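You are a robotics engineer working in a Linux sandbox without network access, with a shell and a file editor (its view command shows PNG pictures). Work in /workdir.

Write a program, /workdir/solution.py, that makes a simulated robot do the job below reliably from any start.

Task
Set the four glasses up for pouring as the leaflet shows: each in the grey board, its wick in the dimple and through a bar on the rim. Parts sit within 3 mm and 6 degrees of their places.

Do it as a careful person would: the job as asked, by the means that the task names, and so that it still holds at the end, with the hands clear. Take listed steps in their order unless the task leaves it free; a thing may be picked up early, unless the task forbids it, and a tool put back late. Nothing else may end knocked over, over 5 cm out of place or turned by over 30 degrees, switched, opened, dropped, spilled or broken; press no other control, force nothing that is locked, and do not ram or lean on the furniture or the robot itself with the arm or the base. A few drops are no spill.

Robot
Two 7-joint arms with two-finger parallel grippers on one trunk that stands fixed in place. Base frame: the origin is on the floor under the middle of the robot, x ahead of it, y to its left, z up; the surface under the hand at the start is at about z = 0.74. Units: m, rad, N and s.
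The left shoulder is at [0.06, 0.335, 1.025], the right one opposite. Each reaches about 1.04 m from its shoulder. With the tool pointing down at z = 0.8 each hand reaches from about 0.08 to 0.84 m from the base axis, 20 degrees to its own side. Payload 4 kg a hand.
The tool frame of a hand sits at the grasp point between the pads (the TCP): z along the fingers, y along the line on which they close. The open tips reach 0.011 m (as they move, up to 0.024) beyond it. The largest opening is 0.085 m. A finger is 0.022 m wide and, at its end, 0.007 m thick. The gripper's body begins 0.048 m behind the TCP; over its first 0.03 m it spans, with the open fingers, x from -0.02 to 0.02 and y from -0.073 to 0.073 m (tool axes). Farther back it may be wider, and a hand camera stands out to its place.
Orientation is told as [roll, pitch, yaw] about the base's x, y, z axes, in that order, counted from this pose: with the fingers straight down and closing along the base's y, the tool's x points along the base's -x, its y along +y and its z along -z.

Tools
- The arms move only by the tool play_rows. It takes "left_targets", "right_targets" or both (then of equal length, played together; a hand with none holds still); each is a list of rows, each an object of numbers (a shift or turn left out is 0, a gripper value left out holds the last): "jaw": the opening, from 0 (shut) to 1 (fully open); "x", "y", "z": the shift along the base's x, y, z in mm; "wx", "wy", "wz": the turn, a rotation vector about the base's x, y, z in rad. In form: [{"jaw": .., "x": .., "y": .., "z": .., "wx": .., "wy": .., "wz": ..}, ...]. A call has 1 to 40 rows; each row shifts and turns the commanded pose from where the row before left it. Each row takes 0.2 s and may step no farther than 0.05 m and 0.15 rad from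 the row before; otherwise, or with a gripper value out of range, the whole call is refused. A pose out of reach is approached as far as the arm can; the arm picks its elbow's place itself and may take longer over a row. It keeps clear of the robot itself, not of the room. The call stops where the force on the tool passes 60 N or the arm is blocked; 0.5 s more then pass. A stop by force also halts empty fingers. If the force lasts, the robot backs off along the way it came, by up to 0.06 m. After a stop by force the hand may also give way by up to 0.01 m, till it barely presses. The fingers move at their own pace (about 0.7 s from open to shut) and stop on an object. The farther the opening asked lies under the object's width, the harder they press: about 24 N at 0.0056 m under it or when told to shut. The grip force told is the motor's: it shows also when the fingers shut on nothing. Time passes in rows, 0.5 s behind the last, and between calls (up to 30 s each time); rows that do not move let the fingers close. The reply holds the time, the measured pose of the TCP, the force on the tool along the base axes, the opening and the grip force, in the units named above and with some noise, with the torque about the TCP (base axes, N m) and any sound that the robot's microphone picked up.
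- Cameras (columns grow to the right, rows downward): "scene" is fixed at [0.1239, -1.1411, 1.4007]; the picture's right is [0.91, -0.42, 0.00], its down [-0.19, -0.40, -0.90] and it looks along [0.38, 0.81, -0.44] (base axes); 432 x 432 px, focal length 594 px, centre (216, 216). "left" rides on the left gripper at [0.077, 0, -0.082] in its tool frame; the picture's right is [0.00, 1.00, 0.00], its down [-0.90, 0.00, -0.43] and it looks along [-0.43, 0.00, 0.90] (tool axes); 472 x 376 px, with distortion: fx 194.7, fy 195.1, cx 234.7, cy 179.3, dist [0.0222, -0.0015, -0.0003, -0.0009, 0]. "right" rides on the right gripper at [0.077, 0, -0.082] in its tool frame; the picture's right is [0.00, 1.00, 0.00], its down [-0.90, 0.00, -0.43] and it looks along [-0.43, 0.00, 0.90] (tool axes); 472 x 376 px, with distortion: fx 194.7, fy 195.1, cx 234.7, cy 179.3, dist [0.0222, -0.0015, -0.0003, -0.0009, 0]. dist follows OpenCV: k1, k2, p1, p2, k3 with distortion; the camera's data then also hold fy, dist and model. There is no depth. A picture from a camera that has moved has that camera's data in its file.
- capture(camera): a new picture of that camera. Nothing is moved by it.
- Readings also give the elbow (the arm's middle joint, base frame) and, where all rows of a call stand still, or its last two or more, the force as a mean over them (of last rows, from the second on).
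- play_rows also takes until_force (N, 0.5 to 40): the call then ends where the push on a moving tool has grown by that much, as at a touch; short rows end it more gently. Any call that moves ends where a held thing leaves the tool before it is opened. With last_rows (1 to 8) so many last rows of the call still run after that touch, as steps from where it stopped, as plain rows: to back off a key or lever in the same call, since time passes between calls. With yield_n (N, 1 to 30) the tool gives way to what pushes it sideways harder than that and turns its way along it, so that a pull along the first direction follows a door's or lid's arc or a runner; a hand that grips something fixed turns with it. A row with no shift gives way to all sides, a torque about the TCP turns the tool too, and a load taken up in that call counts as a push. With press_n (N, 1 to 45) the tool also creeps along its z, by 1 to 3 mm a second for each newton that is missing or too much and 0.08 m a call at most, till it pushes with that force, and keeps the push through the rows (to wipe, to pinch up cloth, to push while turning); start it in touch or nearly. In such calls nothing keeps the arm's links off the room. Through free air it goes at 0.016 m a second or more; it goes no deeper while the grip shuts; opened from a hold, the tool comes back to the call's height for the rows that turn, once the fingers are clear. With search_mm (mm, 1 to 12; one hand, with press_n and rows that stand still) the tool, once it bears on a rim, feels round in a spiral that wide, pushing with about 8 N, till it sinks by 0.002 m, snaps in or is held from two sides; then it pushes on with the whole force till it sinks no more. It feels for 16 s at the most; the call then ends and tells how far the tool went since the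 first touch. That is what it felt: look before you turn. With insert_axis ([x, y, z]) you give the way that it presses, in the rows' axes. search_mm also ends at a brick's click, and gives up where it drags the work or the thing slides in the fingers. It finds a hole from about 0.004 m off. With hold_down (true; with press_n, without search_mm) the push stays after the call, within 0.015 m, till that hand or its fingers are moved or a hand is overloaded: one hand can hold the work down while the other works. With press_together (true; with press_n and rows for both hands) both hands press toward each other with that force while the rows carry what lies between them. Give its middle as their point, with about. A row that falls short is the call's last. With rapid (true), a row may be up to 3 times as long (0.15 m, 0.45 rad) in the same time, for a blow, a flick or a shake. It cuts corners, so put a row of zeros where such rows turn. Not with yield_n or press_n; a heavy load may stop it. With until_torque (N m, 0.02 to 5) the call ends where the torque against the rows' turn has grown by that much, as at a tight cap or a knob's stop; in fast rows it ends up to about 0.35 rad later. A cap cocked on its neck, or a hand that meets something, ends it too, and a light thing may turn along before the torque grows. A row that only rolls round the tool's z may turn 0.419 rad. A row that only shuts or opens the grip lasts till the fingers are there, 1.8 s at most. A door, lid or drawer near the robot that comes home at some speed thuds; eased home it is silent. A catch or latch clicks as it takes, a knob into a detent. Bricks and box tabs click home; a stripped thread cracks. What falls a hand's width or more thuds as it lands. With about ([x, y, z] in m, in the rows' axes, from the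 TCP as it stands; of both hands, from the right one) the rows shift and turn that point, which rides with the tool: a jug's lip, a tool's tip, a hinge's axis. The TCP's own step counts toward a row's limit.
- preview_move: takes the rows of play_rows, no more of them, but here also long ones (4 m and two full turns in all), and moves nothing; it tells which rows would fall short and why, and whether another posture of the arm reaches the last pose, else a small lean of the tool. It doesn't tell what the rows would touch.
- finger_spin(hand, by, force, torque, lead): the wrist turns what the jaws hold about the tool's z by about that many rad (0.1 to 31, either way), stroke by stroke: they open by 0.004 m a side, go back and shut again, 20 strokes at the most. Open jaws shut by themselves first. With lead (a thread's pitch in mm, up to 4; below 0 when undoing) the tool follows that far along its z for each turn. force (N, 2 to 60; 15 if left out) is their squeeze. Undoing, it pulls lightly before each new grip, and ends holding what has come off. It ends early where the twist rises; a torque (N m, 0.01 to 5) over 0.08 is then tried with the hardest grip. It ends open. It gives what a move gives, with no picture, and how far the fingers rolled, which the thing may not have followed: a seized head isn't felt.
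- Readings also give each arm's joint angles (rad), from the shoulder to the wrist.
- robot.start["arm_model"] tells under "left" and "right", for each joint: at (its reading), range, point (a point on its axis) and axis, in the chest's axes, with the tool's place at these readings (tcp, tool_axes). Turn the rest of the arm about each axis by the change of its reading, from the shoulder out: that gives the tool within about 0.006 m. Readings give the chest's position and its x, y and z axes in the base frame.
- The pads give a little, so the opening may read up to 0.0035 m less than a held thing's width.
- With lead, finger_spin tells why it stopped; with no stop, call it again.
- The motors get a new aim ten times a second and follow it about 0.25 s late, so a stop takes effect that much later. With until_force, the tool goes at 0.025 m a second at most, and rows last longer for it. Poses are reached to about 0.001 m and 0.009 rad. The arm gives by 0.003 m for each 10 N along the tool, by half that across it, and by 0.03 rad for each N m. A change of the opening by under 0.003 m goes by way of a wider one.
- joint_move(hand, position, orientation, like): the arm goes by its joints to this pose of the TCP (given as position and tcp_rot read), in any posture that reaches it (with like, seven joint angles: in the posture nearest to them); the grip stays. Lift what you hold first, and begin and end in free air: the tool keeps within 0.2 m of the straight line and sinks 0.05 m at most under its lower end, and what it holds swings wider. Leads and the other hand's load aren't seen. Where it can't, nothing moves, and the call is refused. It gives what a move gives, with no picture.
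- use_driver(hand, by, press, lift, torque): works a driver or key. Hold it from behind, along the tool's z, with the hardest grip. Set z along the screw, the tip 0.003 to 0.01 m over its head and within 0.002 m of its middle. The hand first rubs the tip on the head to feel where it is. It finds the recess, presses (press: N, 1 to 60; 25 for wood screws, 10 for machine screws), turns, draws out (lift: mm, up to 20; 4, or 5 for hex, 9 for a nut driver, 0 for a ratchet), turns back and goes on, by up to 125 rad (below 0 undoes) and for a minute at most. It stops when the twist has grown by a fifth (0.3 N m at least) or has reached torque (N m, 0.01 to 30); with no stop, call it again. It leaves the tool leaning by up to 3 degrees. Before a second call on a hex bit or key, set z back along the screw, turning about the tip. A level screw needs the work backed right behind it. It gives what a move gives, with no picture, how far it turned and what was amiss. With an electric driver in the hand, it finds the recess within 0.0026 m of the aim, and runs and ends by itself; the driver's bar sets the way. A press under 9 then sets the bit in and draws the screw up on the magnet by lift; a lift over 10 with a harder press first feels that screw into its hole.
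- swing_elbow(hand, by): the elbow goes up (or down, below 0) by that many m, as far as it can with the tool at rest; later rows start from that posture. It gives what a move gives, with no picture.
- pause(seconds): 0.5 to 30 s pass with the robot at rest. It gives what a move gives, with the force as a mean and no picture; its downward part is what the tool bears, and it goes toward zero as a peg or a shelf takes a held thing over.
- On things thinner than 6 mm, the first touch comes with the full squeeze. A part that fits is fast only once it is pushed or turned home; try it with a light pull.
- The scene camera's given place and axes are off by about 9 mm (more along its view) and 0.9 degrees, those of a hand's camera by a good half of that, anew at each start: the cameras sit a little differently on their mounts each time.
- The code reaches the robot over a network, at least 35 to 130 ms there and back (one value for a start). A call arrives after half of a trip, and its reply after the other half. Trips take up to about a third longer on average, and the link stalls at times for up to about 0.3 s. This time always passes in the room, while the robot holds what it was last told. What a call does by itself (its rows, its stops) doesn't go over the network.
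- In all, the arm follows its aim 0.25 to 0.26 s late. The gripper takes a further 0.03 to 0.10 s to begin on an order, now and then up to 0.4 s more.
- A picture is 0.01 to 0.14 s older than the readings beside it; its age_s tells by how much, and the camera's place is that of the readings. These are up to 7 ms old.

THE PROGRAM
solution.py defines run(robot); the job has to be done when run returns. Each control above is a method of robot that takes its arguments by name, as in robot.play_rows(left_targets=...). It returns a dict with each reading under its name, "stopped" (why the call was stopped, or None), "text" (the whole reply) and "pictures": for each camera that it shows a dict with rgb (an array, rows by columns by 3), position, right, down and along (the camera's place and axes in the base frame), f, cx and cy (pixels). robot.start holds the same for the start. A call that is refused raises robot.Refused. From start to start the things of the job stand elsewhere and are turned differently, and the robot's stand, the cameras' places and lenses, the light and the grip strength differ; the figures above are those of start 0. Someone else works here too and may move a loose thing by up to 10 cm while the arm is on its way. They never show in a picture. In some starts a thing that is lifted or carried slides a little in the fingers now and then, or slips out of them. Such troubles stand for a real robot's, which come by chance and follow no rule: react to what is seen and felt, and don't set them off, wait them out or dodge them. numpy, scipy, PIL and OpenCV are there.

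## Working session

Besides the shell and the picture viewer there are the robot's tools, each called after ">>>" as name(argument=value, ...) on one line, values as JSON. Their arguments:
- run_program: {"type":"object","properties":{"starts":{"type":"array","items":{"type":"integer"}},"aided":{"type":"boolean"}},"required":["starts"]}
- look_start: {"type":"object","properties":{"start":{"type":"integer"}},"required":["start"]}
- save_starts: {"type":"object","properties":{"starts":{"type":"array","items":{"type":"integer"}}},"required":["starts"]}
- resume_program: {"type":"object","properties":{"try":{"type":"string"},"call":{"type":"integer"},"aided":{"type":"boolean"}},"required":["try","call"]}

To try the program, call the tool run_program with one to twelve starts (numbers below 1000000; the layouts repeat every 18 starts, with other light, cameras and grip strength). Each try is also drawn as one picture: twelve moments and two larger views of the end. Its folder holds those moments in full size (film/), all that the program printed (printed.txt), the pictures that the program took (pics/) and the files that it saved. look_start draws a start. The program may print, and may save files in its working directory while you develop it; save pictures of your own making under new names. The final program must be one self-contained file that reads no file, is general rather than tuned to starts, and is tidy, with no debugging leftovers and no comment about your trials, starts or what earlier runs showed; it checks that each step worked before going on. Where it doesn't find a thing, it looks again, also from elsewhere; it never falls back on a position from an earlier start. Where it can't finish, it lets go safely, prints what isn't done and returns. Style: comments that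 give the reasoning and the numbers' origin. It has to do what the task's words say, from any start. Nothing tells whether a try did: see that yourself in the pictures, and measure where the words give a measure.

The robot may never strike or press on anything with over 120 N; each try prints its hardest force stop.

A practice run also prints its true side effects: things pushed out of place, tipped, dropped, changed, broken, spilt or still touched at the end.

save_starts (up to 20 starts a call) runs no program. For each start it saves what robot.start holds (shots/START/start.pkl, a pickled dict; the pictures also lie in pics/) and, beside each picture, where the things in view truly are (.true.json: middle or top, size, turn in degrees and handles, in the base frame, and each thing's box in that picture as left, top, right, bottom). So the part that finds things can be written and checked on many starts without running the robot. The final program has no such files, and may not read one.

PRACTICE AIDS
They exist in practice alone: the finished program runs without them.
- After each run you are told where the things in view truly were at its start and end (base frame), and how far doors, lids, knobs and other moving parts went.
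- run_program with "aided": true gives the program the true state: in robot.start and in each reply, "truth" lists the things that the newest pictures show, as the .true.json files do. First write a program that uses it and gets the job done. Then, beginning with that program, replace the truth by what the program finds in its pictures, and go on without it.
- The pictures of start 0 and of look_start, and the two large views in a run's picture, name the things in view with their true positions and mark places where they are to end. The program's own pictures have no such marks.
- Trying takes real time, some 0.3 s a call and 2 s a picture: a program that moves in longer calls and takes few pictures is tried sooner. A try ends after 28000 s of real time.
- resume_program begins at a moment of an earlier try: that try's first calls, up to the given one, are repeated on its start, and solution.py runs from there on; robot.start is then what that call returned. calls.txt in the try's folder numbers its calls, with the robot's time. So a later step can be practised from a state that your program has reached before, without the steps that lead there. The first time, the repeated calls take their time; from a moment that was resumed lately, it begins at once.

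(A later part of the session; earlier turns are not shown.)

```bash
cd /workdir && cat src/a_base.py src/b_view.py
```

```text
"""Sets four candle glasses up for pouring: glasses into the board, wicks into the dimples, bars on."""
import functools
import itertools

import cv2
import numpy as np
from scipy import ndimage, optimize
from scipy.spatial.transform import Rotation

DEG = np.pi / 180
X, Y, UP = np.eye(3)
TABLE = 0.74

BOARD = (0.330, 0.092, 0.025)
SOCKETS = (0.12, 0.04, -0.04, -0.12)
SOCKET_FLOOR = 0.012
GLASS = (0.050, 0.050, 0.058)
RIM_RADIUS = 0.0232
DIMPLE_FLOOR, DIMPLE_DEPTH = 0.004, 0.002
WICK = (0.003, 0.003, 0.095)
TAB_RADIUS = 0.0075
REST = (0.170, 0.040, 0.013)
POCKETS = (0.063, 0.021, -0.021, -0.063)
POCKET_FLOOR = 0.008
BAR = (0.068, 0.018, 0.015)
BAR_FEET, BAR_SPAN = 0.006, 0.054
LEAFLET = (0.42, 0.20, 0.265)
SIZES = dict(board=BOARD, amber=GLASS, frosted=GLASS, wick=WICK, rest=REST, bar=BAR, leaflet=LEAFLET)
ORDER = ("amber", "frosted", "frosted", "amber")
COUNTS = dict(amber=2, frosted=2, wick=4, bar=4)
NAMES = dict(amber="amber glass", frosted="frosted glass", wick="wick", bar="bar")


def turn(vector):
    return Rotation.from_rotvec(vector).as_matrix()


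def wrap(angle, period=2 * np.pi):
    return (angle + period / 2) % period - period / 2


def ramp(value, low, high):
    return np.clip((value - low) / (high - low), 0, 1)


def norm(vector):
    return np.linalg.norm(vector, axis=-1)


def unit(vector):
    return vector / norm(vector)[..., None]


def grid(*axes):
    return np.stack(np.meshgrid(*axes, indexing="ij"), -1)


def circle(count):
    angles = np.arange(count) * 2 * np.pi / count
    return np.c_[np.cos(angles), np.sin(angles), np.zeros(count)]


class Pose:
    """Where a frame lies: its origin p and its axes, the columns of R."""

    def __init__(self, p=(0, 0, 0), R=np.eye(3)):
        self.p, self.R = np.array(p, float), R

    def __matmul__(self, other):
        return Pose(self.p + self.R @ other.p, self.R @ other.R)

    def __call__(self, points):
        return np.asarray(points) @ self.R.T + self.p

    def inverse(self):
        return Pose(-self.R.T @ self.p, self.R.T)

    def shifted(self, by):
        return Pose(self.p + by, self.R)

    @property
    def yaw(self):
        return np.arctan2(self.R[1, 0], self.R[0, 0])

    @property
    def tilt(self):
        return np.arccos(np.clip(self.R[2, 2], -1, 1))


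def fingertip(gap):
    """How far the tips reach beyond the TCP: they swing on an arc from 24 mm (shut) to 11 mm (open)."""
    return np.interp(gap, [0, 0.02, 0.04, 0.06, 0.07, 0.085], [0.024, 0.0236, 0.0218, 0.0183, 0.0158, 0.011])


def hand_boxes(gap):
    """The hand as boxes in the tool frame, ((x0, x1), (y0, y1), (z0, z1)) each."""
    tip, half = fingertip(gap), gap / 2
    finger = [((-0.011, 0.011), (half, half + 0.007), (tip - 0.008, tip)),
              ((-0.011, 0.011), (half, half + 0.014), (tip - 0.034, tip - 0.008)),
              ((-0.016, 0.016), (half, half + 0.033), (tip - 0.056, tip - 0.036)),
              ((-0.020, 0.020), (half, half / 2 + 0.052), (-0.095, tip - 0.058)),
              ((-0.020, 0.020), (0, 0.045), (-0.095, -0.048))]
    mirrored = [(x, (-y[1], -y[0]), z) for x, y, z in finger]
    camera = ((0.064, 0.097), (-0.014, 0.014), (-0.115, -0.084))
    body = [((-0.057, 0.038), (-0.03, 0.03), (-0.16, -0.083)),
            ((-0.040, 0.077), (-0.047, 0.047), (-0.17, -0.143)),
            ((-0.050, 0.050), (-0.05, 0.05), (-0.30, -0.22))]
    return finger + mirrored + [camera] + body


def box_points(box, spacing=0.008):
    axes = [np.linspace(low, high, int(np.ceil((high - low) / spacing)) + 1) for low, high in box]
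    points = grid(*axes).reshape(-1, 3)
    return points[np.isclose(points[:, :, None], box).any(2).sum(1) >= 2]


@functools.lru_cache(None)
def hand_points(gap):
    return np.vstack([box_points(box, 0.007 if box[2][1] > -0.03 else 0.012) for box in hand_boxes(gap)])


@functools.lru_cache(None)
def pieces(kind):
    """A thing as convex pieces, each a cloud of points in its frame."""
    length, width, height = SIZES[kind]
    if kind in ORDER:
        return [np.vstack([circle(32) * width / 2 + UP * z for z in np.linspace(0, height, 4)])]
    if kind == "wick":
        stem = [circle(4) * 0.002 + UP * z for z in np.linspace(0, height, 9)]
        return [circle(8) * TAB_RADIUS] + [np.vstack(pair) for pair in zip(stem, stem[1:])]
    if kind == "leaflet":
        # It leans back by 25 degrees; the hand may pass over its foot.
        return [grid([-length / 2, length / 2], [(z - 0.01) * np.tan(25 * DEG) - width / 2, width / 2], [z]).reshape(-1, 3)
                for z in np.arange(0.01, height + 0.01, 0.01)]
    spans = [((-length / 2, length / 2), (0, height))]
    if kind == "bar":
        spans = [((-length / 2, length / 2), (BAR_FEET, height)), ((-length / 2, -BAR_SPAN / 2), (0, BAR_FEET)),
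                 ((BAR_SPAN / 2, length / 2), (0, BAR_FEET))]
    return [box_points((x, (-width / 2, width / 2), z)) for x, z in spans]


class Trouble(Exception):
    """A step did not go as planned."""


class Thing:
    """A part on the table. Its frame lies in the middle of its foot, z up and x along its length."""

    def __init__(self, kind, pose, astray=False):
        self.kind, self.pose, self.size, self.astray = kind, pose, np.array(SIZES[kind]), astray

    @property
    def middle(self):
        return self.pose(UP * self.size[2] / 2)


def disc(radius):
    return cv2.getStructuringElement(cv2.MORPH_ELLIPSE, (2 * radius + 1,) * 2)


def thin_lines(image):
    """By how much each pixel stands out as part of something bright and under 7 px wide."""
    return cv2.morphologyEx(cv2.GaussianBlur(image.astype(np.float32), (0, 0), 0.6), cv2.MORPH_TOPHAT, disc(3))


class View:
    """A hand camera's picture, with the maps between its pixels and the room."""

    def __init__(self, picture, tool, gap, mount):
        self.rgb = picture["rgb"].astype(np.float32)
        self.focal = np.array([picture["f"], picture["fy"]])
        self.centre = np.array([picture["cx"], picture["cy"]])
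        self.distortion = picture["dist"]
        axes = np.array([picture["right"], picture["down"], picture["along"]]).T
        self.nominal = Pose(picture["position"], Rotation.from_matrix(axes).as_matrix())
        self.tool, self.gap, self.layers = tool, gap, {}
        self.remount(mount)

    def remount(self, mount):
        self.camera = self.nominal @ mount

    def pixels(self, points):
        local = (points - self.camera.p) @ self.camera.R
        depth = np.maximum(local[..., 2], 1e-3)
        x, y = np.clip(local[..., 0] / depth, -2, 2), np.clip(local[..., 1] / depth, -2, 2)
        k1, k2, p1, p2, k3 = self.distortion
        r2 = x * x + y * y
        gain = 1 + r2 * (k1 + r2 * (k2 + r2 * k3))
        bent = [x * gain + 2 * p1 * x * y + p2 * (r2 + 2 * x * x), y * gain + p1 * (r2 + 2 * y * y) + 2 * p2 * x * y]
        return np.stack(bent, -1) * self.focal + self.centre

    def sample(self, image, points):
        """The image's values where the points show; NaN outside the picture."""
        spot = self.pixels(points)
        return ndimage.map_coordinates(image, [spot[..., 1], spot[..., 0]], order=1, cval=np.nan)

    def read(self, layer, points, held=False):
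        image = self.layers[layer]
        return self.sample(image if held else np.where(self.hidden, np.nan, image), points)

    def classify(self, table_colour):
        relative = (self.rgb + 2) / (table_colour + 2)
        r, g, b = np.moveaxis(relative, -1, 0)
        smooth = np.log(cv2.GaussianBlur(relative.astype(np.float32), (0, 0), 0.6))
        light, red, blue = smooth[..., 1], smooth[..., 0] - smooth[..., 1], smooth[..., 2] - smooth[..., 1]
        cold = blue - red
        wood = ramp(blue, -0.05, -0.12) * ramp(red, 0.18, 0.11) * ramp(light, -0.45, -0.15)
        self.layers = dict(
            table=ramp(np.hypot(red, blue), 0.11, 0.06),
            board=ramp(cold, 0.31, 0.40) * ramp(light, 0.12, 0),
            amber=ramp(red, 0.07, 0.17) * ramp(light, -0.1, -0.35),
            frosted=ramp(cold, 0.07, 0.15) * ramp(light, -0.28, -0.12) * ramp(cold, 0.42, 0.36),
            wood=wood, light=light, red=red, blue=blue, b=b, yellow=g - 0.8 * b, warm=r - 0.63 * b,
            thin=np.minimum(np.maximum(thin_lines(b) / 0.2, thin_lines(g - 0.8 * b) / 0.07), 1.5))
        background = (cv2.medianBlur(self.rgb.astype(np.uint8), 25) + 2.0) / (table_colour + 2)
        self.layers["speck"] = np.minimum(norm(smooth - np.log(background)), 0.6)
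        self.layers["stem"] = cv2.dilate(ramp(self.layers["thin"], 0.3, 0.7) * (1 - wood), disc(1))
        self.hidden = self.covered([self.tool(grid(*box).reshape(-1, 3)) for box in hand_boxes(self.gap)[:10]], 1)

    def covered(self, clouds, margin):
        """The pixels that convex clouds of points cover, with a margin of so many pixels."""
        mask = np.zeros(self.rgb.shape[:2], np.uint8)
        for cloud in clouds:
            cv2.fillConvexPoly(mask, cv2.convexHull(self.pixels(cloud).round().astype(np.int32)), 1)
        return cv2.dilate(mask, np.ones((2 * margin + 1,) * 2, np.uint8)) > 0


def table_colour(views):
    """The commonest hue in front of the robot is the table top's."""
    points = grid(np.arange(0.42, 0.8, 0.015), np.arange(-0.48, 0.16, 0.015), [TABLE]).reshape(-1, 3)
    colours = np.vstack([np.stack([view.sample(view.rgb[..., i], points) for i in range(3)], -1) for view in views])
    colours = colours[colours[:, 1] > 45]
    hues = np.log((colours[:, [0, 2]] + 2) / (colours[:, [1]] + 2))
    alike = norm(hues[::20, None] - hues) < 0.05
    return np.median(colours[alike[alike.sum(1).argmax()]], 0)


def nearest(views, point):
    return sorted(views, key=lambda view: norm(view.camera.p - point))[:3]
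```

```bash
cd /workdir && cat src/c_fit.py
```

```text
SURE = dict(board=0.2, amber=0.35, frosted=0.35, seated=0.13, wick=0.2, stub=0.4, bar=0.33, stray=0.3)
OUTLINES = dict(board=("warm", -0.15), amber=("red", 0.1), frosted=("b", 0.15), bar=("blue", -0.1))


def step_probes(layer, points, normals, reach, contrast):
    """Probes for an edge: the layer is higher inside than outside."""
    return layer, np.stack([points - normals * reach, points + normals * reach]), np.array([1, -1]) / contrast


def ridge_probes(layer, points, normals, reach, contrast):
    """Probes for a line: the layer is higher on it than beside it (lower, if contrast is negative)."""
    spots = np.stack([points, points - normals * reach, points + normals * reach])
    return layer, spots, np.array([1, -0.5, -0.5]) / contrast


def rectangle(size, spacing):
    """Points on the sides of a box's top, away from the corners, and their outward normals."""
    points, normals = [], []
    for out, along in ((0, 1), (1, 0)):
        count = max(5, round(size[along] / spacing))
        for sign, place in itertools.product((-1, 1), np.linspace(-0.5, 0.5, count) * (size[along] - 0.008)):
            normals.append(sign * np.eye(3)[out])
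            points.append(normals[-1] * size[out] / 2 + np.eye(3)[along] * place + UP * size[2])
    return np.array(points), np.array(normals)


def outline(kind, eye, count):
    """Points on a thing's outline as seen from eye, and the outward normals there; all in the thing's frame."""
    ahead = UP * SIZES[kind][2] / 2 - eye
    across = np.linalg.svd(ahead[None])[2][1:].T
    cones = []
    for piece in pieces(kind):
        shadow = (piece - eye) @ across / ((piece - eye) @ ahead)[:, None]
        hull = cv2.convexHull(shadow.astype(np.float32), returnPoints=False)[:, 0]
        starts, ends = piece[hull], piece[np.roll(hull, -1)]
        normals = np.cross(starts - eye, ends - eye)
        normals *= (np.sign(normals @ (eye - piece.mean(0))) / norm(normals))[:, None]
        cones.append((starts, ends, normals, norm(shadow[hull] - shadow[np.roll(hull, -1)])))
    starts, ends, normals, lengths = map(np.concatenate, zip(*cones))
    places = np.interp((np.arange(count) + 0.5) / count * lengths.sum(), np.r_[0, lengths.cumsum()], np.arange(len(lengths) + 1))
    edge = places.astype(int)
    points, normals = starts[edge] + (ends - starts)[edge] * (places % 1)[:, None], normals[edge]
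    # Where one piece lies in front of another, its edge is no part of the outline.
    covered = np.any([((points + normals * 0.001 - eye) @ cone[2].T).max(1) < 0 for cone in cones], 0)
    return points[~covered], normals[~covered]


def outline_probes(kind, view, pose):
    """Probes for a thing in any attitude, with the layer in which all its faces differ from table and board."""
    eye = pose.inverse()(view.camera.p)
    layer, contrast = OUTLINES[kind]
    return [step_probes(layer, *outline(kind, eye, 100 if kind == "board" else 60), 1.5 * norm(eye) / view.focal[0], contrast)]


def probes(kind, view, pose):
    eye = pose.inverse()(view.camera.p)
    pixel = norm(eye - UP * SIZES[kind][2] * (kind != "wick")) / view.focal[0]
    if kind in ORDER:
        ring = circle(48)
        contrast = 0.1 if kind == "frosted" else -0.1
        rim = ridge_probes("b", ring * RIM_RADIUS + UP * GLASS[2], ring, 0.0015 + 1.7 * pixel, contrast)
        near = ring[(ring @ eye > 0.035) & (ring @ eye > 0.5 * norm(eye[:2]))]
        layer, contrast = ("b", 0.15) if kind == "frosted" else ("red", 0.08)
        return [rim, step_probes(layer, near * GLASS[0] / 2, near, 2.5 * pixel, contrast)]
    if kind == "wick":
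        ring = circle(24)
        return [step_probes(layer, ring * TAB_RADIUS + UP * 0.001, ring, 1.5 * pixel, contrast)
                for layer, contrast in (("b", 0.4), ("blue", 0.15))]
    if kind == "board":
        return outline_probes(kind, view, pose)
    return [step_probes("yellow", *rectangle(SIZES[kind], 0.008), 1.5 * pixel, 0.1)]


def agreement(view, probe, turns, shifts, held):
    """For many poses at once: each probe's verdict from -1 to 1, NaN where it is hidden."""
    layer, spots, weights = probe
    values = view.read(layer, np.einsum("mij,knj->mkni", turns, spots, optimize=True) + shifts[:, None, None], held)
    signal = np.einsum("mkn,k->mn", values, weights)
    return signal / (1 + abs(signal))


def fit(views, kind, guess, spans, held=False, model=probes):
    """The pose near guess that best explains the pictures, and how well it does (0 to 1)."""
    frame = views[0].tool @ Pose(UP * 0.012) if held else Pose(guess.p)
    local = frame.inverse() @ guess
    tests = [(view, probe) for view in views for probe in model(kind, view, guess)]
    free = np.flatnonzero(spans)
    random = np.random.default_rng(0)
    trials = random.uniform(-1, 1, (1200, len(free)))
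    trials[0] = 0
    for _ in range(12):
        moves = np.zeros((len(trials), 6))
        moves[:, free] = trials * np.array(spans)[free]
        turned = frame.R @ turn(moves[:, 3:])
        turns, shifts = turned @ local.R, frame(moves[:, :3]) + turned @ local.p
        verdicts = np.hstack([agreement(view, probe, turns, shifts, held) for view, probe in tests])
        scores = np.nansum(verdicts, 1) / np.maximum(np.isfinite(verdicts).sum(1), 0.5 * verdicts.shape[1])
        ranks = np.argsort(0.01 * (trials ** 2).sum(1) - scores)[:16]
        best, offsets = ranks[0], trials[ranks] - trials[ranks[0]]
        trials = np.vstack([trials[best], trials[best] + random.normal(0, 0.3, (160, len(ranks))) @ offsets])
        trials = trials.clip(-1.5, 1.5)
    return Pose(shifts[best], turns[best]), scores[best]


def stem_probes(view, pose, heights):
    eye = pose.inverse()(view.camera.p)
    pixel = norm(eye - UP * heights.mean()) / view.focal[0]
    return ridge_probes("thin", heights[:, None] * UP, unit(np.cross(UP, eye)), 0.0015 + 2 * pixel, 0.4)


def stub_probes(kind, view, pose):
    """The end of a wick that shows above a bar."""
    return [stem_probes(view, pose, np.linspace(0.072, WICK[2] - 0.001, 16))]


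def tab_probes(kind, view, pose):
    """A tab mirrors light or dark, but unlike the wick's other end it is wide. One diameter shows from anywhere."""
    across = unit(np.cross(UP, pose.inverse()(view.camera.p)))
    points = np.outer(np.r_[np.linspace(-0.006, -0.004, 6), np.linspace(0.004, 0.006, 6)], across)
    return [("speck", np.stack([points, unit(points) * 0.011]) + UP * 0.0005, np.array([1, -1]) / 0.15)]


def end_probes(kind, view, pose):
    """Tells the ends of a lying glass apart: an amber one's closed end looks paler, a frosted one's open end."""
    ring, contrast = circle(12) * 0.012, 0.1 if kind == "amber" else -0.1
    facing = abs(pose.inverse()(view.camera.p)[2] - GLASS[2] / 2) > 0.07 and pose.tilt > 60 * DEG
    return [("b", np.stack([ring, ring + UP * GLASS[2]]), np.array([1, -1]) / contrast)] * int(facing)


def stray_probes(kind, view, pose):
    """Probes for a part in any attitude. A line that goes on beyond a wick's ends counts against it."""
    if kind == "bar":
        return outline_probes(kind, view, pose)
    if kind in ORDER:
        return outline_probes(kind, view, pose) + end_probes(kind, view, pose)
    heights = np.linspace(0.011, WICK[2] - 0.001, 36)
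    layer, inner, weights = stem_probes(view, pose, heights)
    outer = stem_probes(view, pose, np.where(heights > WICK[2] / 2, 2 * WICK[2] + 0.001 - heights, -heights))[1]
    return [(layer, np.vstack([inner, outer]), np.r_[weights, -weights]), *tab_probes(kind, view, pose)]


def shows_top(views, pose):
    """A bar's top is evenly lit, to 3 %, but for its hole. Its side and underside vary by 8 % and more."""
    points = grid(np.linspace(-0.03, 0.03, 31), np.linspace(-0.005, 0.005, 6), [BAR[2]]).reshape(-1, 3)
    points = pose(points[norm(points[:, :2]) > 0.0045])
    return any(view.read("light", points).std() < 0.055 for view in views)


def flat(shift, yaw=0):
    """The spans of a search in which a part stays on the ground."""
    return [shift, shift, 0, 0, 0, yaw]


def calibrate(views, board):
    """The camera's true seat on the hand and the board's pose, from the board's outline in many views."""
    points, normals = rectangle(BOARD, 0.008)
    points = points - UP * 0.001

    def poses(state):
        return Pose(state[:3], turn(state[3:6])), board @ Pose([*state[6:8], 0], turn(UP * state[8]))

    def edges(view, pose, reach):
        offsets = np.linspace(-reach, reach, 41)
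        spots, outward = pose(points), normals @ pose.R.T
        profiles = view.read("warm", spots[:, None] + offsets[:, None] * outward[:, None])
        slopes = ndimage.gaussian_filter1d(profiles, 0.0006 * 20 / reach, order=1, axis=1)
        usable = np.isfinite(slopes).all(1) & (((view.camera.p - spots) * outward).sum(1) < 0)
        slopes = np.nan_to_num(slopes)
        peak = np.maximum(slopes - 0.6 * slopes.max(1, keepdims=True), 0) + 1e-12
        found = spots + outward * (peak @ offsets / peak.sum(1))[:, None]
        usable &= view.read("board", found - outward * 0.005) > 0.5
        usable &= view.read("table", found + outward * 0.005) > 0.5
        return usable, view.camera.inverse()(found[usable])

    def misses(state, sightings):
        mount, pose = poses(state)
        errors = []
        for view, (usable, rays) in zip(views, sightings):
            camera = pose.inverse() @ view.nominal @ mount
            way = rays @ camera.R.T
            hits = camera.p + way * ((points[0, 2] - camera.p[2]) / way[:, 2])[:, None]
            errors.append(((hits - points[usable]) * normals[usable]).sum(1) / norm(rays) * view.focal[0])
        return np.concatenate(errors)

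    state = np.zeros(9)
    for reach in (0.02, 0.008, 0.005, 0.005):
        for view in views:
            view.remount(poses(state)[0])
        sightings = [edges(view, poses(state)[1], reach) for view in views]
        if sum(len(rays) for _, rays in sightings) < 150:
            raise Trouble("too little of the board's outline shows")
        result = optimize.least_squares(misses, state, args=(sightings,), loss="soft_l1", f_scale=0.2, x_scale=1e-3)
        state = result.x
    if np.median(abs(result.fun)) > 0.5:
        raise Trouble("the views of the board do not agree")
    return poses(state)[0]
```

```bash
cd /workdir && cat src/d_map.py src/d_stray.py
```

```text
CELL = 0.002
CELLS = grid(np.arange(0.30, 1.10, CELL), np.arange(-0.72, 0.38, CELL), [0])[:, :, 0]


def cell_of(points):
    index = np.round((points[..., :2] - CELLS[0, 0, :2]) / CELL).astype(np.int32)
    return np.clip(index, 0, np.array(CELLS.shape[:2], np.int32) - 1)


def mosaic(views, layer, height):
    """A layer seen from straight above, for things at that height. Steep views count most."""
    points = CELLS + UP * height
    total, weights = np.zeros((2, *points.shape[:2]))
    for view in views:
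        values = view.read(layer, points)
        weight = ((view.camera.p[2] - height) / norm(points - view.camera.p)) ** 10 * np.isfinite(values)
        total += weight * np.nan_to_num(values)
        weights += weight
    return (total / (weights + 1e-9)).astype(np.float32)


def bare_table(views, combine=np.fmax):
    """Where any view sees the table top itself; with np.fmin, where all do that have the place in sight."""
    bare = combine.reduce([view.read("table", CELLS + UP * TABLE) for view in views])
    return cv2.medianBlur(np.nan_to_num(bare).astype(np.float32), 3)


def outside(u, v, kind):
    """How far a point of the top view lies outside the part's outline."""
    length, width, _ = SIZES[kind]
    return np.hypot(u, v) - width / 2 if kind in ORDER else np.maximum(abs(u) - length / 2, abs(v) - width / 2)


def table_top(views):
    """Each cell's distance from the table's edge, negative off the table."""
    patches, labels, stats, _ = cv2.connectedComponentsWithStats((bare_table(views) > 0.5).astype(np.uint8))
    # The floor is of nearly the same hue and may pass for the table in one view, but not in all.
    largest = labels == 1 + stats[1:, cv2.CC_STAT_AREA].argmax() if patches > 1 else False
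    cells = cv2.findNonZero(cv2.erode((largest & (bare_table(views, np.fmin) > 0.5)).astype(np.uint8), None, iterations=5))
    if cells is None:
        raise Trouble("the table does not show")
    top = cv2.fillConvexPoly(np.zeros(labels.shape, np.uint8), cv2.convexHull(cells), 1)
    return (ndimage.distance_transform_edt(top) - ndimage.distance_transform_edt(1 - top) + 5) * CELL


def matches(image, allowed, kind, yaws, least):
    """Poses on the allowed cells, best first, where the image is high inside the part's outline and low round it."""
    half = int((np.hypot(*SIZES[kind][:2]) / 2 + 0.016) / CELL)
    offsets = grid(*[np.arange(-half, half + 1) * CELL] * 2)
    scores = []
    for yaw in yaws:
        u, v = np.moveaxis(offsets @ turn(UP * yaw)[:2, :2], -1, 0)
        distance = outside(u, v, kind)
        counted = v < 0.04 - LEAFLET[1] / 2 if kind == "leaflet" else True
        inner, band = (distance < -0.001) & counted, (distance > 0.003) & (distance < 0.014) & counted
        scores.append(cv2.filter2D(image, -1, inner / inner.sum() - band / band.sum(), borderType=cv2.BORDER_CONSTANT))
    score, which = np.max(scores, 0) * allowed, np.argmax(scores, 0)
    found = []
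    while score.max() > least and len(found) < 8:
        cell = np.unravel_index(score.argmax(), score.shape)
        found.append(Pose(CELLS[cell] + UP * TABLE, turn(UP * yaws[which[cell]])))
        local = found[-1].inverse()(CELLS)
        score[outside(local[..., 0], local[..., 1], kind) < 0.4 * SIZES[kind][1]] = 0
    return found


class Relief:
    """How high things stand over each cell of the table."""

    def __init__(self, things):
        clouds = [thing.pose(piece) for thing in things for piece in pieces(thing.kind)]
        self.heights = np.full(CELLS.shape[:2], TABLE, np.float32)
        for piece in sorted(clouds, key=lambda piece: piece[:, 2].max()):
            hull = cv2.convexHull(np.ascontiguousarray(cell_of(piece)[:, ::-1]))
            cv2.fillConvexPoly(self.heights, hull, piece[:, 2].max())
        self.widened = {}

    def within(self, margin):
        """The greatest height within margin of each cell."""
        if margin not in self.widened:
            self.widened[margin] = cv2.dilate(self.heights, disc(round(margin / CELL)))
        return self.widened[margin]

    def lift(self, points, margin):
        """How far the points must rise to pass over everything within margin of them."""
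        cells = cell_of(points)
        return (self.within(margin)[cells[..., 0], cells[..., 1]] - points[..., 2]).max(-1)


# ----------------------------------------------------------------------- parts that have fallen

TRACES = dict(amber="amber", frosted="frosted", wick="stem", bar="wood")      # the layer that shows each kind
# The attitudes in which a part comes to rest on level ground. A wick lies on its tab's edge and its end.
LIES = dict(amber=[turn(Y * tip * DEG) for tip in (0, 90, 180)],
            wick=[turn(Y * tip * DEG) for tip in (0, 93.6)],
            bar=[turn(X * tip * DEG) for tip in (0, 90, 180, 270)])
LIES["frosted"] = LIES["amber"]


def hunches(views, kind, known, allowed, low, high, pitch):
    """Poses between the corners low and high, best first, in which the part fills a place that looks like it.

    Each view votes for or against each voxel, unless a known thing or the floor shows there.
    """
    voxels = grid(*[np.arange(start, end, pitch, dtype=np.float32) for start, end in zip(low, high)])
    clouds = [thing.pose(piece) for thing in known for piece in pieces(thing.kind)]
    table, votes = CELLS[allowed ^ ndimage.binary_erosion(allowed)] + UP * TABLE, 0
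    for view in views:
        telling = view.covered([table], 0) & ~view.covered(clouds, 2) & ~view.hidden
        votes = votes + np.nan_to_num(view.sample((2 * view.layers[TRACES[kind]] - 1) * telling, voxels))
    votes *= allowed[tuple(np.moveaxis(cell_of(voxels), -1, 0))]
    spots, size = voxels[votes > 1.2], np.array(SIZES[kind])
    if len(spots) < 5:
        return []
    # Any two such voxels may lie on the part's long axis.
    random = np.random.default_rng(0)
    first, second = spots[random.integers(len(spots), size=(2, 500000))]
    pairs = np.flatnonzero(abs(norm(second - first) / size.max() - 0.6) < 0.4)[:30000]
    along = unit(second[pairs] - first[pairs])
    across = unit(np.cross(along, random.normal(size=along.shape)))
    turns = np.roll(np.stack([along, across, np.cross(along, across)], -1), size.argmax(), -1)
    middles = (first[pairs] + second[pairs]) / 2 + along * random.normal(0, 0.15 * size.max(), (len(pairs), 1))
    core = grid(*[np.linspace(-0.45, 0.45, 9) * side if side == size.max() else [-0.3 * side, 0.3 * side]
                  for side in size]).reshape(-1, 3)
    places = (middles[:, None] + core @ turns.transpose(0, 2, 1) - low) / pitch
    scores = ndimage.map_coordinates(votes, np.moveaxis(places, -1, 0), order=1, mode="grid-constant", cval=-1).mean(1)
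    return [Pose(middles[i], turns[i]) @ Pose(-UP * size[2] / 2) for i in np.argsort(-scores)[:16] if scores[i] > 0.4]


def grounded(kind, middle, R):
    """The pose of a part with that attitude whose middle is over that point of the table."""
    pose = Pose(middle, R) @ Pose(-UP * SIZES[kind][2] / 2)
    return pose.shifted(UP * (TABLE - pose(np.vstack(pieces(kind)))[:, 2].min()))


def settle(kind, pose):
    """The pose made exact where it is nearly one of rest, since the fingertips must pass 1 mm over the table."""
    middle, R = pose(UP * SIZES[kind][2] / 2), pose.R
    if kind != "bar":       # round about its axis, so its y may be laid level
        R = turn(UP * np.arctan2(R[1, 2], R[0, 2])) @ turn(Y * pose.tilt)
    for lie in LIES[kind]:
        level = Pose(R=R @ lie.T)
        resting = Thing(kind, grounded(kind, middle, turn(UP * level.yaw) @ lie))
        if level.tilt < (6 if kind == "wick" else 10) * DEG and abs(resting.middle[2] - middle[2]) < 0.007:
            return resting.pose
    return Pose(middle, R) @ Pose(-UP * SIZES[kind][2] / 2)


def ways_up(kind, pose):
    """A hunch only tells where the long axis lies. A glass has a heavy foot, and does not land on its rim."""
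    turns = [pose.R @ turn(X * tip * DEG) for tip in range(0, 360, 90 if kind == "bar" else 180)]
    if kind in ORDER:
        turns = [np.eye(3)] + [R for R in turns if R[2, 2] > -0.4]
    return [Pose(Thing(kind, pose).middle, R) @ Pose(-UP * SIZES[kind][2] / 2) for R in turns]


def fit_stray(views, kind, guesses):
    """The best of many fits in all six freedoms, and its quality. The probes follow the pose from pass to pass."""
    fits = [(pose, 0) for guess in guesses for pose in ways_up(kind, guess)][:16]
    for keep, shift in ((len(fits), 0.008), (4, 0.005), (2, 0.003)):
        spans = [shift] * 3 + [shift / (0.08 if kind == "wick" else 0.02)] * 3
        fits = sorted((fit(views, kind, pose, spans, model=stray_probes) for pose, _ in fits[:keep]),
                      key=lambda entry: -entry[1])
    return fits[0]
```

```bash
cd /workdir && cat src/e_arm.py src/f_bench.py
```

```text
# ---------------------------------------------------------------------------------------- the arm

FLIP = np.diag([1.0, -1, -1])                 # tool axes with the fingers down and the camera ahead
READING_ZERO = np.diag([-1.0, 1, -1])         # tool axes at which tcp_rot reads zero
CAMERA = np.array([0.077, 0, -0.082])         # in the tool frame
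SHOULDER = np.array([0.06, -0.335, 1.025])
WRIST = 0.3095                                # from the TCP back to the wrist's bend (arm_model)
REACH = 0.722                                 # shoulder to wrist: the links' 0.735, less a margin
FOLDED = 0.29                                 # the same: 0.24 with the elbow at its stop, and a margin
FULL_GAP = 0.085


def attitude(azimuth, lean, roll=0):
    """The tool's axes with its camera toward azimuth and its fingers leaning that way from straight down."""
    return Rotation.from_euler("ZXY", [azimuth, roll, -lean]).as_matrix() @ FLIP


def angles(R):
    """The inverse of attitude(). The azimuth is cut at -110 degrees, where the last joint's travel ends."""
    azimuth, roll = np.arctan2(R[0, 1], -R[1, 1]), -np.arcsin(np.clip(R[2, 1], -1, 1))
    return np.array([wrap(azimuth - 70 * DEG) + 70 * DEG, np.arctan2(R[2, 0], -R[2, 2]), roll])


def stretch(tool):
    """How far the wrist is from the shoulder."""
    return norm(tool(-UP * WRIST) - SHOULDER)


def between(start, end, share):
    first, last = angles(start.R), angles(end.R)
    return Pose(start.p + (end.p - start.p) * share, attitude(*(first + (last - first) * share)))


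def course(start, end, step):
    """Poses that lead from start to end in steps of at most that length and 0.11 rad (a row may turn 0.15)."""
    turning = abs(angles(end.R) - angles(start.R)).sum()
    count = int(max(1, np.ceil(norm(end.p - start.p) / step), np.ceil(turning / 0.11)))
    return [between(start, end, (i + 1) / count) for i in range(count)]


def rows_along(path):
    steps = [np.r_[(end.p - start.p) * 1000, Rotation.from_matrix(end.R @ start.R.T).as_rotvec()]
             for start, end in zip(path, path[1:])]
    return [dict(zip(("x", "y", "z", "wx", "wy", "wz"), step.tolist())) for step in steps]


# Above everything on the table, with the camera looking straight down; elbow up, wrist in mid travel.
HOME = Pose([0.46, -0.25, 1.03], attitude(0, 25 * DEG))
HOME_JOINTS = [0.35, 0.1, 0.0, 1.95, 0.15, 0.65, -0.35]


class Arm:
    """The right arm. It reaches the whole work place, so only its camera needs calibrating."""

    def __init__(self, robot):
        self.robot, self.mount, self.table_colour = robot, Pose(), None
        self.read(robot.start)

    def read(self, reply):
        turned = Rotation.from_euler("xyz", reply["right_tcp_rot"]).as_matrix()
        self.tool = Pose(reply["right_position"], turned @ READING_ZERO)
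        self.gap, self.joints = reply["right_finger_gap"], reply["right_joint angles"]
        return reply.get("stopped")

    def move(self, *poses, step=0.035, gap=None, touch=None):
        """Goes through the poses. With touch (N) it ends at a contact, and tells whether there was one."""
        path = [self.tool]
        for pose in poses:
            path += course(path[-1], pose, step)
        rows = rows_along(path)
        if gap is not None:
            rows[0]["jaw"] = gap / FULL_GAP
        options = dict(until_force=touch) if touch else {}
        for first in range(0, len(rows), 40):
            stopped = self.read(self.robot.play_rows(right_targets=rows[first:first + 40], **options))
            if stopped and not touch:
                raise Trouble(stopped)
            if stopped:
                return True
        return False

    def shift(self, by, **options):
        return self.move(self.tool.shifted(by), **options)

    def steer(self, point, target):
        """Brings a point of the tool frame to within 0.6 mm of target, which is what the joints' play allows."""
        for _ in range(8):
            miss = target - self.tool(point)
            if norm(miss * [1, 1, 0.5]) < 0.0006:
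                return
            # A small miss is half play, and to correct all of it would swing the arm to and fro.
            miss *= 1 if norm(miss) > 0.002 else 0.5
            self.shift(miss, step=norm(miss) / 2.9)     # three rows: a single one overshoots
        if norm(target - self.tool(point)) > 0.003:
            raise Trouble("the arm does not reach its place")

    def rub(self, radius, force):
        """Presses down lightly, goes once round a circle and returns to its middle."""
        ring = circle(16) * radius
        path = [self.tool.shifted(by) for by in (0, *ring, ring[0], 0, 0)]
        self.read(self.robot.play_rows(right_targets=rows_along(path), press_n=force, insert_axis=[0, 0, -1]))

    def grip(self, gap):
        self.read(self.robot.play_rows(right_targets=[dict(jaw=gap / FULL_GAP)]))

    def rest(self):
        self.read(self.robot.pause(seconds=0.5))

    def look(self):
        """A picture with the arm at rest, since a picture is older than the pose that comes with it."""
        for _ in range(4):
            before = self.tool
            self.rest()
            if norm(self.tool.p - before.p) < 0.001:
                break
        view = View(self.robot.capture(camera="right")["pictures"]["right"], self.tool, self.gap, self.mount)
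        if self.table_colour is not None:
            view.classify(self.table_colour)
        return view

    def go_home(self):
        """Straight up out of whatever is round the fingers, then home, in the usual posture."""
        self.move(self.tool.shifted(UP * np.clip(1.0 - self.tool.p[2], 0, 0.15)), HOME)
        if norm(np.subtract(self.joints, HOME_JOINTS)) > 2 or norm(self.tool.p - HOME.p) > 0.01:
            reading = Rotation.from_matrix(HOME.R @ READING_ZERO).as_euler("xyz")
            self.read(self.robot.joint_move(hand="right", position=HOME.p.tolist(), orientation=reading.tolist(),
                                            like=HOME_JOINTS))


def park_left(robot):
    """Takes the left hand out of the right one's way, high and beside its own shoulder."""
    shift = np.subtract([0.33, 0.45, 1.05], robot.start["left_position"]) * 1000
    count = int(norm(shift) / 35) + 1
    robot.play_rows(left_targets=[dict(zip("xyz", (shift / count).tolist()))] * count)


# ------------------------------------------------------------------------- what is on the table

class Slot:
    """A socket of the board, and those of its parts that have been seen to sit right."""

    def __init__(self, along, kind):
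        self.along, self.kind = along, kind
        self.glass = self.wick = self.bar = None
        self.failures = 0

    def lacks(self):
        return [part for part in ("glass", "wick", "bar") if getattr(self, part) is None]


class Bench:
    """The fixtures, the loose parts and the slots, as the newest pictures show them."""

    def __init__(self):
        self.board = self.inland = self.room = None
        self.fixtures, self.loose = [], []
        self.slots = [Slot(along, kind) for along, kind in zip(SOCKETS, ORDER)]

    def things(self, *but):
        placed = [thing for slot in self.slots for thing in (slot.glass, slot.wick, slot.bar) if thing]
        return [thing for thing in self.fixtures + self.loose + placed if thing not in but]

    def missing(self, kind):
        return COUNTS[kind] - sum(thing.kind == kind for thing in self.things())

    def socket(self, slot):
        return self.board.pose @ Pose([-slot.along, 0, SOCKET_FLOOR])

    def dimple(self, slot):
        return Pose(slot.glass.pose(UP * DIMPLE_FLOOR))

    def bar_seat(self, slot):
        """The leaflet shows each bar across the board."""
        return Pose(slot.glass.pose(UP * (GLASS[2] - BAR_FEET)), self.board.pose.R @ turn(UP * np.pi / 2))

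    def find_fixtures(self, views):
        bare, grey = bare_table(views), mosaic(views, "board", TABLE + BOARD[2])
        self.inland = self.room = table_top(views)
        # Four glasses hide half of the board's grey, hence the low bar for it.
        boards = matches(grey, self.inland > 0, "board", np.arange(-180, 0, 3) * DEG, 0.25)
        if not boards:
            raise Trouble("the board does not show")
        # The leaflet stands at the back of the table and faces the robot.
        leaflets = matches((1 - bare) * (1 - grey), CELLS[..., 0] > 0.6, "leaflet", np.arange(-136, -44, 2) * DEG, 0.7)
        wood = mosaic(views, "wood", TABLE + REST[2])
        rests = matches(wood, self.inland > 0, "rest", np.arange(-180, 0, 4) * DEG, 0.5)
        self.board = Thing("board", boards[0])
        self.fixtures = [self.board] + [Thing("leaflet", pose) for pose in leaflets[:1]]
        self.fixtures += [Thing("rest", fit(views, "rest", pose, flat(0.004, 0.05))[0]) for pose in rests[:1]]

    def measure_board(self, views, span):
        pose, quality = fit(views, "board", self.board.pose, flat(span, span / 0.25))
        if quality < SURE["board"]:
            raise Trouble("the board is not where it was")
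        self.board.pose = pose

    def measure_glass(self, slot, view):
        """A glass has about 1 mm of play in its socket, which is more than the tab has in the dimple."""
        pose, quality = fit([view], slot.kind, slot.glass.pose, flat(0.005))
        if quality < SURE[slot.kind]:
            raise Trouble("a glass in the board is not where it was")
        slot.glass.pose = pose

    def read_slot(self, slot, views):
        """Finds out what sits right in a slot. Seen from two sides, a part at a wrong height does not fit."""
        pose, quality = fit(views, slot.kind, self.socket(slot), flat(0.002))
        # When its wick went in, the glass was measured from close above, which is better than this.
        if slot.wick and norm(pose.p - slot.glass.pose.p) < 0.004:
            pose = slot.glass.pose
        slot.glass = slot.wick = slot.bar = None
        if quality < SURE["seated"]:
            return
        slot.glass = Thing(slot.kind, pose)
        # The stem is on the glass's axis above a bar's height only if the tab lies flat in the dimple.
        pose, quality = fit(views, "wick", self.dimple(slot), [0, 0, 0, 0.04, 0.04, 0], model=stub_probes)
        if quality < SURE["stub"]:
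            return
        slot.wick = Thing("wick", pose)
        seat = self.bar_seat(slot)
        pose, quality = fit(views, "bar", seat, flat(0.004, 0.15))
        # The task allows 3 mm and 6 degrees; the rest is left for the error of measuring.
        if quality > SURE["bar"] and norm(pose.p - seat.p) < 0.0025 and abs(wrap(pose.yaw - seat.yaw)) < 5 * DEG:
            slot.bar = Thing("bar", pose)

    def find_upright(self, views):
        """Finds the parts that stand as they should, on the table or in the wicks' rest."""
        wicks = [thing.pose.p for thing in self.loose if thing.kind == "wick" and not thing.astray]
        wicks += [thing.pose([along, 0, POCKET_FLOOR]) for thing in self.fixtures if thing.kind == "rest"
                  for along in POCKETS]
        self.loose = []
        free = (self.inland > -0.004) & (Relief(self.fixtures).within(0.006) < TABLE + 0.001)
        seeds = [("wick", Pose(foot), flat(0.004)) for foot in wicks]
        for kind in ("amber", "frosted"):
            seeds += [(kind, pose, flat(0.015)) for pose in matches(mosaic(views, kind, TABLE + 0.035), free, kind, [0], 0.35)]
        wood = mosaic(views, "wood", TABLE + BAR[2])
        seeds += [("bar", pose, flat(0.004, 0.1)) for pose in matches(wood, free, "bar", np.arange(0, 180, 7.5) * DEG, 0.5)]
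        fits = [(kind, *fit(nearest(views, guess.p), kind, guess, spans)) for kind, guess, spans in seeds]
        for kind, pose, quality in sorted(fits, key=lambda entry: -entry[2]):
            apart = all(norm((thing.pose.p - pose.p)[:2]) > 0.015 for thing in self.loose)
            upright = kind != "bar" or shows_top(views, pose)
            if quality > SURE[kind] and apart and upright and self.missing(kind):
                self.loose.append(Thing(kind, pose))
        known = Relief(self.things()).within(0.012) > TABLE + 0.001
        self.room = ndimage.distance_transform_edt(((bare_table(views) > 0.3) | known) & (self.inland > 0)) * CELL

    def hunches(self, views, kind, dismissed, near=None):
        """Where a part that is not accounted for may be: anywhere over the table, or near that point."""
        allowed = (self.inland > 0) & (Relief([thing for thing in self.fixtures if thing.kind == "leaflet"]).within(0.02) < TABLE + 0.001)
        corners = CELLS[allowed].min(0), CELLS[allowed].max(0)
        low, high, pitch = (*corners, 0.004) if near is None else (near - 0.08, near + 0.08, 0.002)
        # A wick that stands on the board is the highest that a part can reach.
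        low[2], high[2] = TABLE, TABLE + BOARD[2] + WICK[2]
        # Any part may lie on the board, and a wick in a glass.
        see_through = ("board", *ORDER) if kind == "wick" else ("board",)
        known = [thing for thing in self.things() if thing.kind not in see_through]
        return hunches(views, kind, known + dismissed, allowed, low, high, pitch)

    def add_stray(self, kind, pose, views):
        """A part that has landed upright on the table and away from the board can be used as it is."""
        thing = Thing(kind, settle(kind, pose))
        standing = thing.pose.tilt < DEG and thing.pose.p[2] < TABLE + 0.001
        if standing and kind in ORDER and fit(views, kind, thing.pose, flat(0.002))[1] < SURE[kind]:
            thing.pose, standing = grounded(kind, thing.middle, LIES[kind][2]), False       # no rim shows on top
        x, y, _ = self.board.pose.inverse()(thing.middle)
        thing.astray = not standing or outside(x, y, "board") < 0.02
        self.loose.append(thing)

    def free_spots(self, thing, near):
        """Places on the bare table, nearest first, with room for the part and the open fingers."""
        radius = thing.size[0] / 2 + 0.03
        free = (self.room > radius) & (Relief(self.things(thing)).within(radius) < TABLE + 0.001)
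        spots = CELLS[::12, ::12][free[::12, ::12]] + UP * TABLE
        return spots[np.argsort(norm(spots - near))]
```

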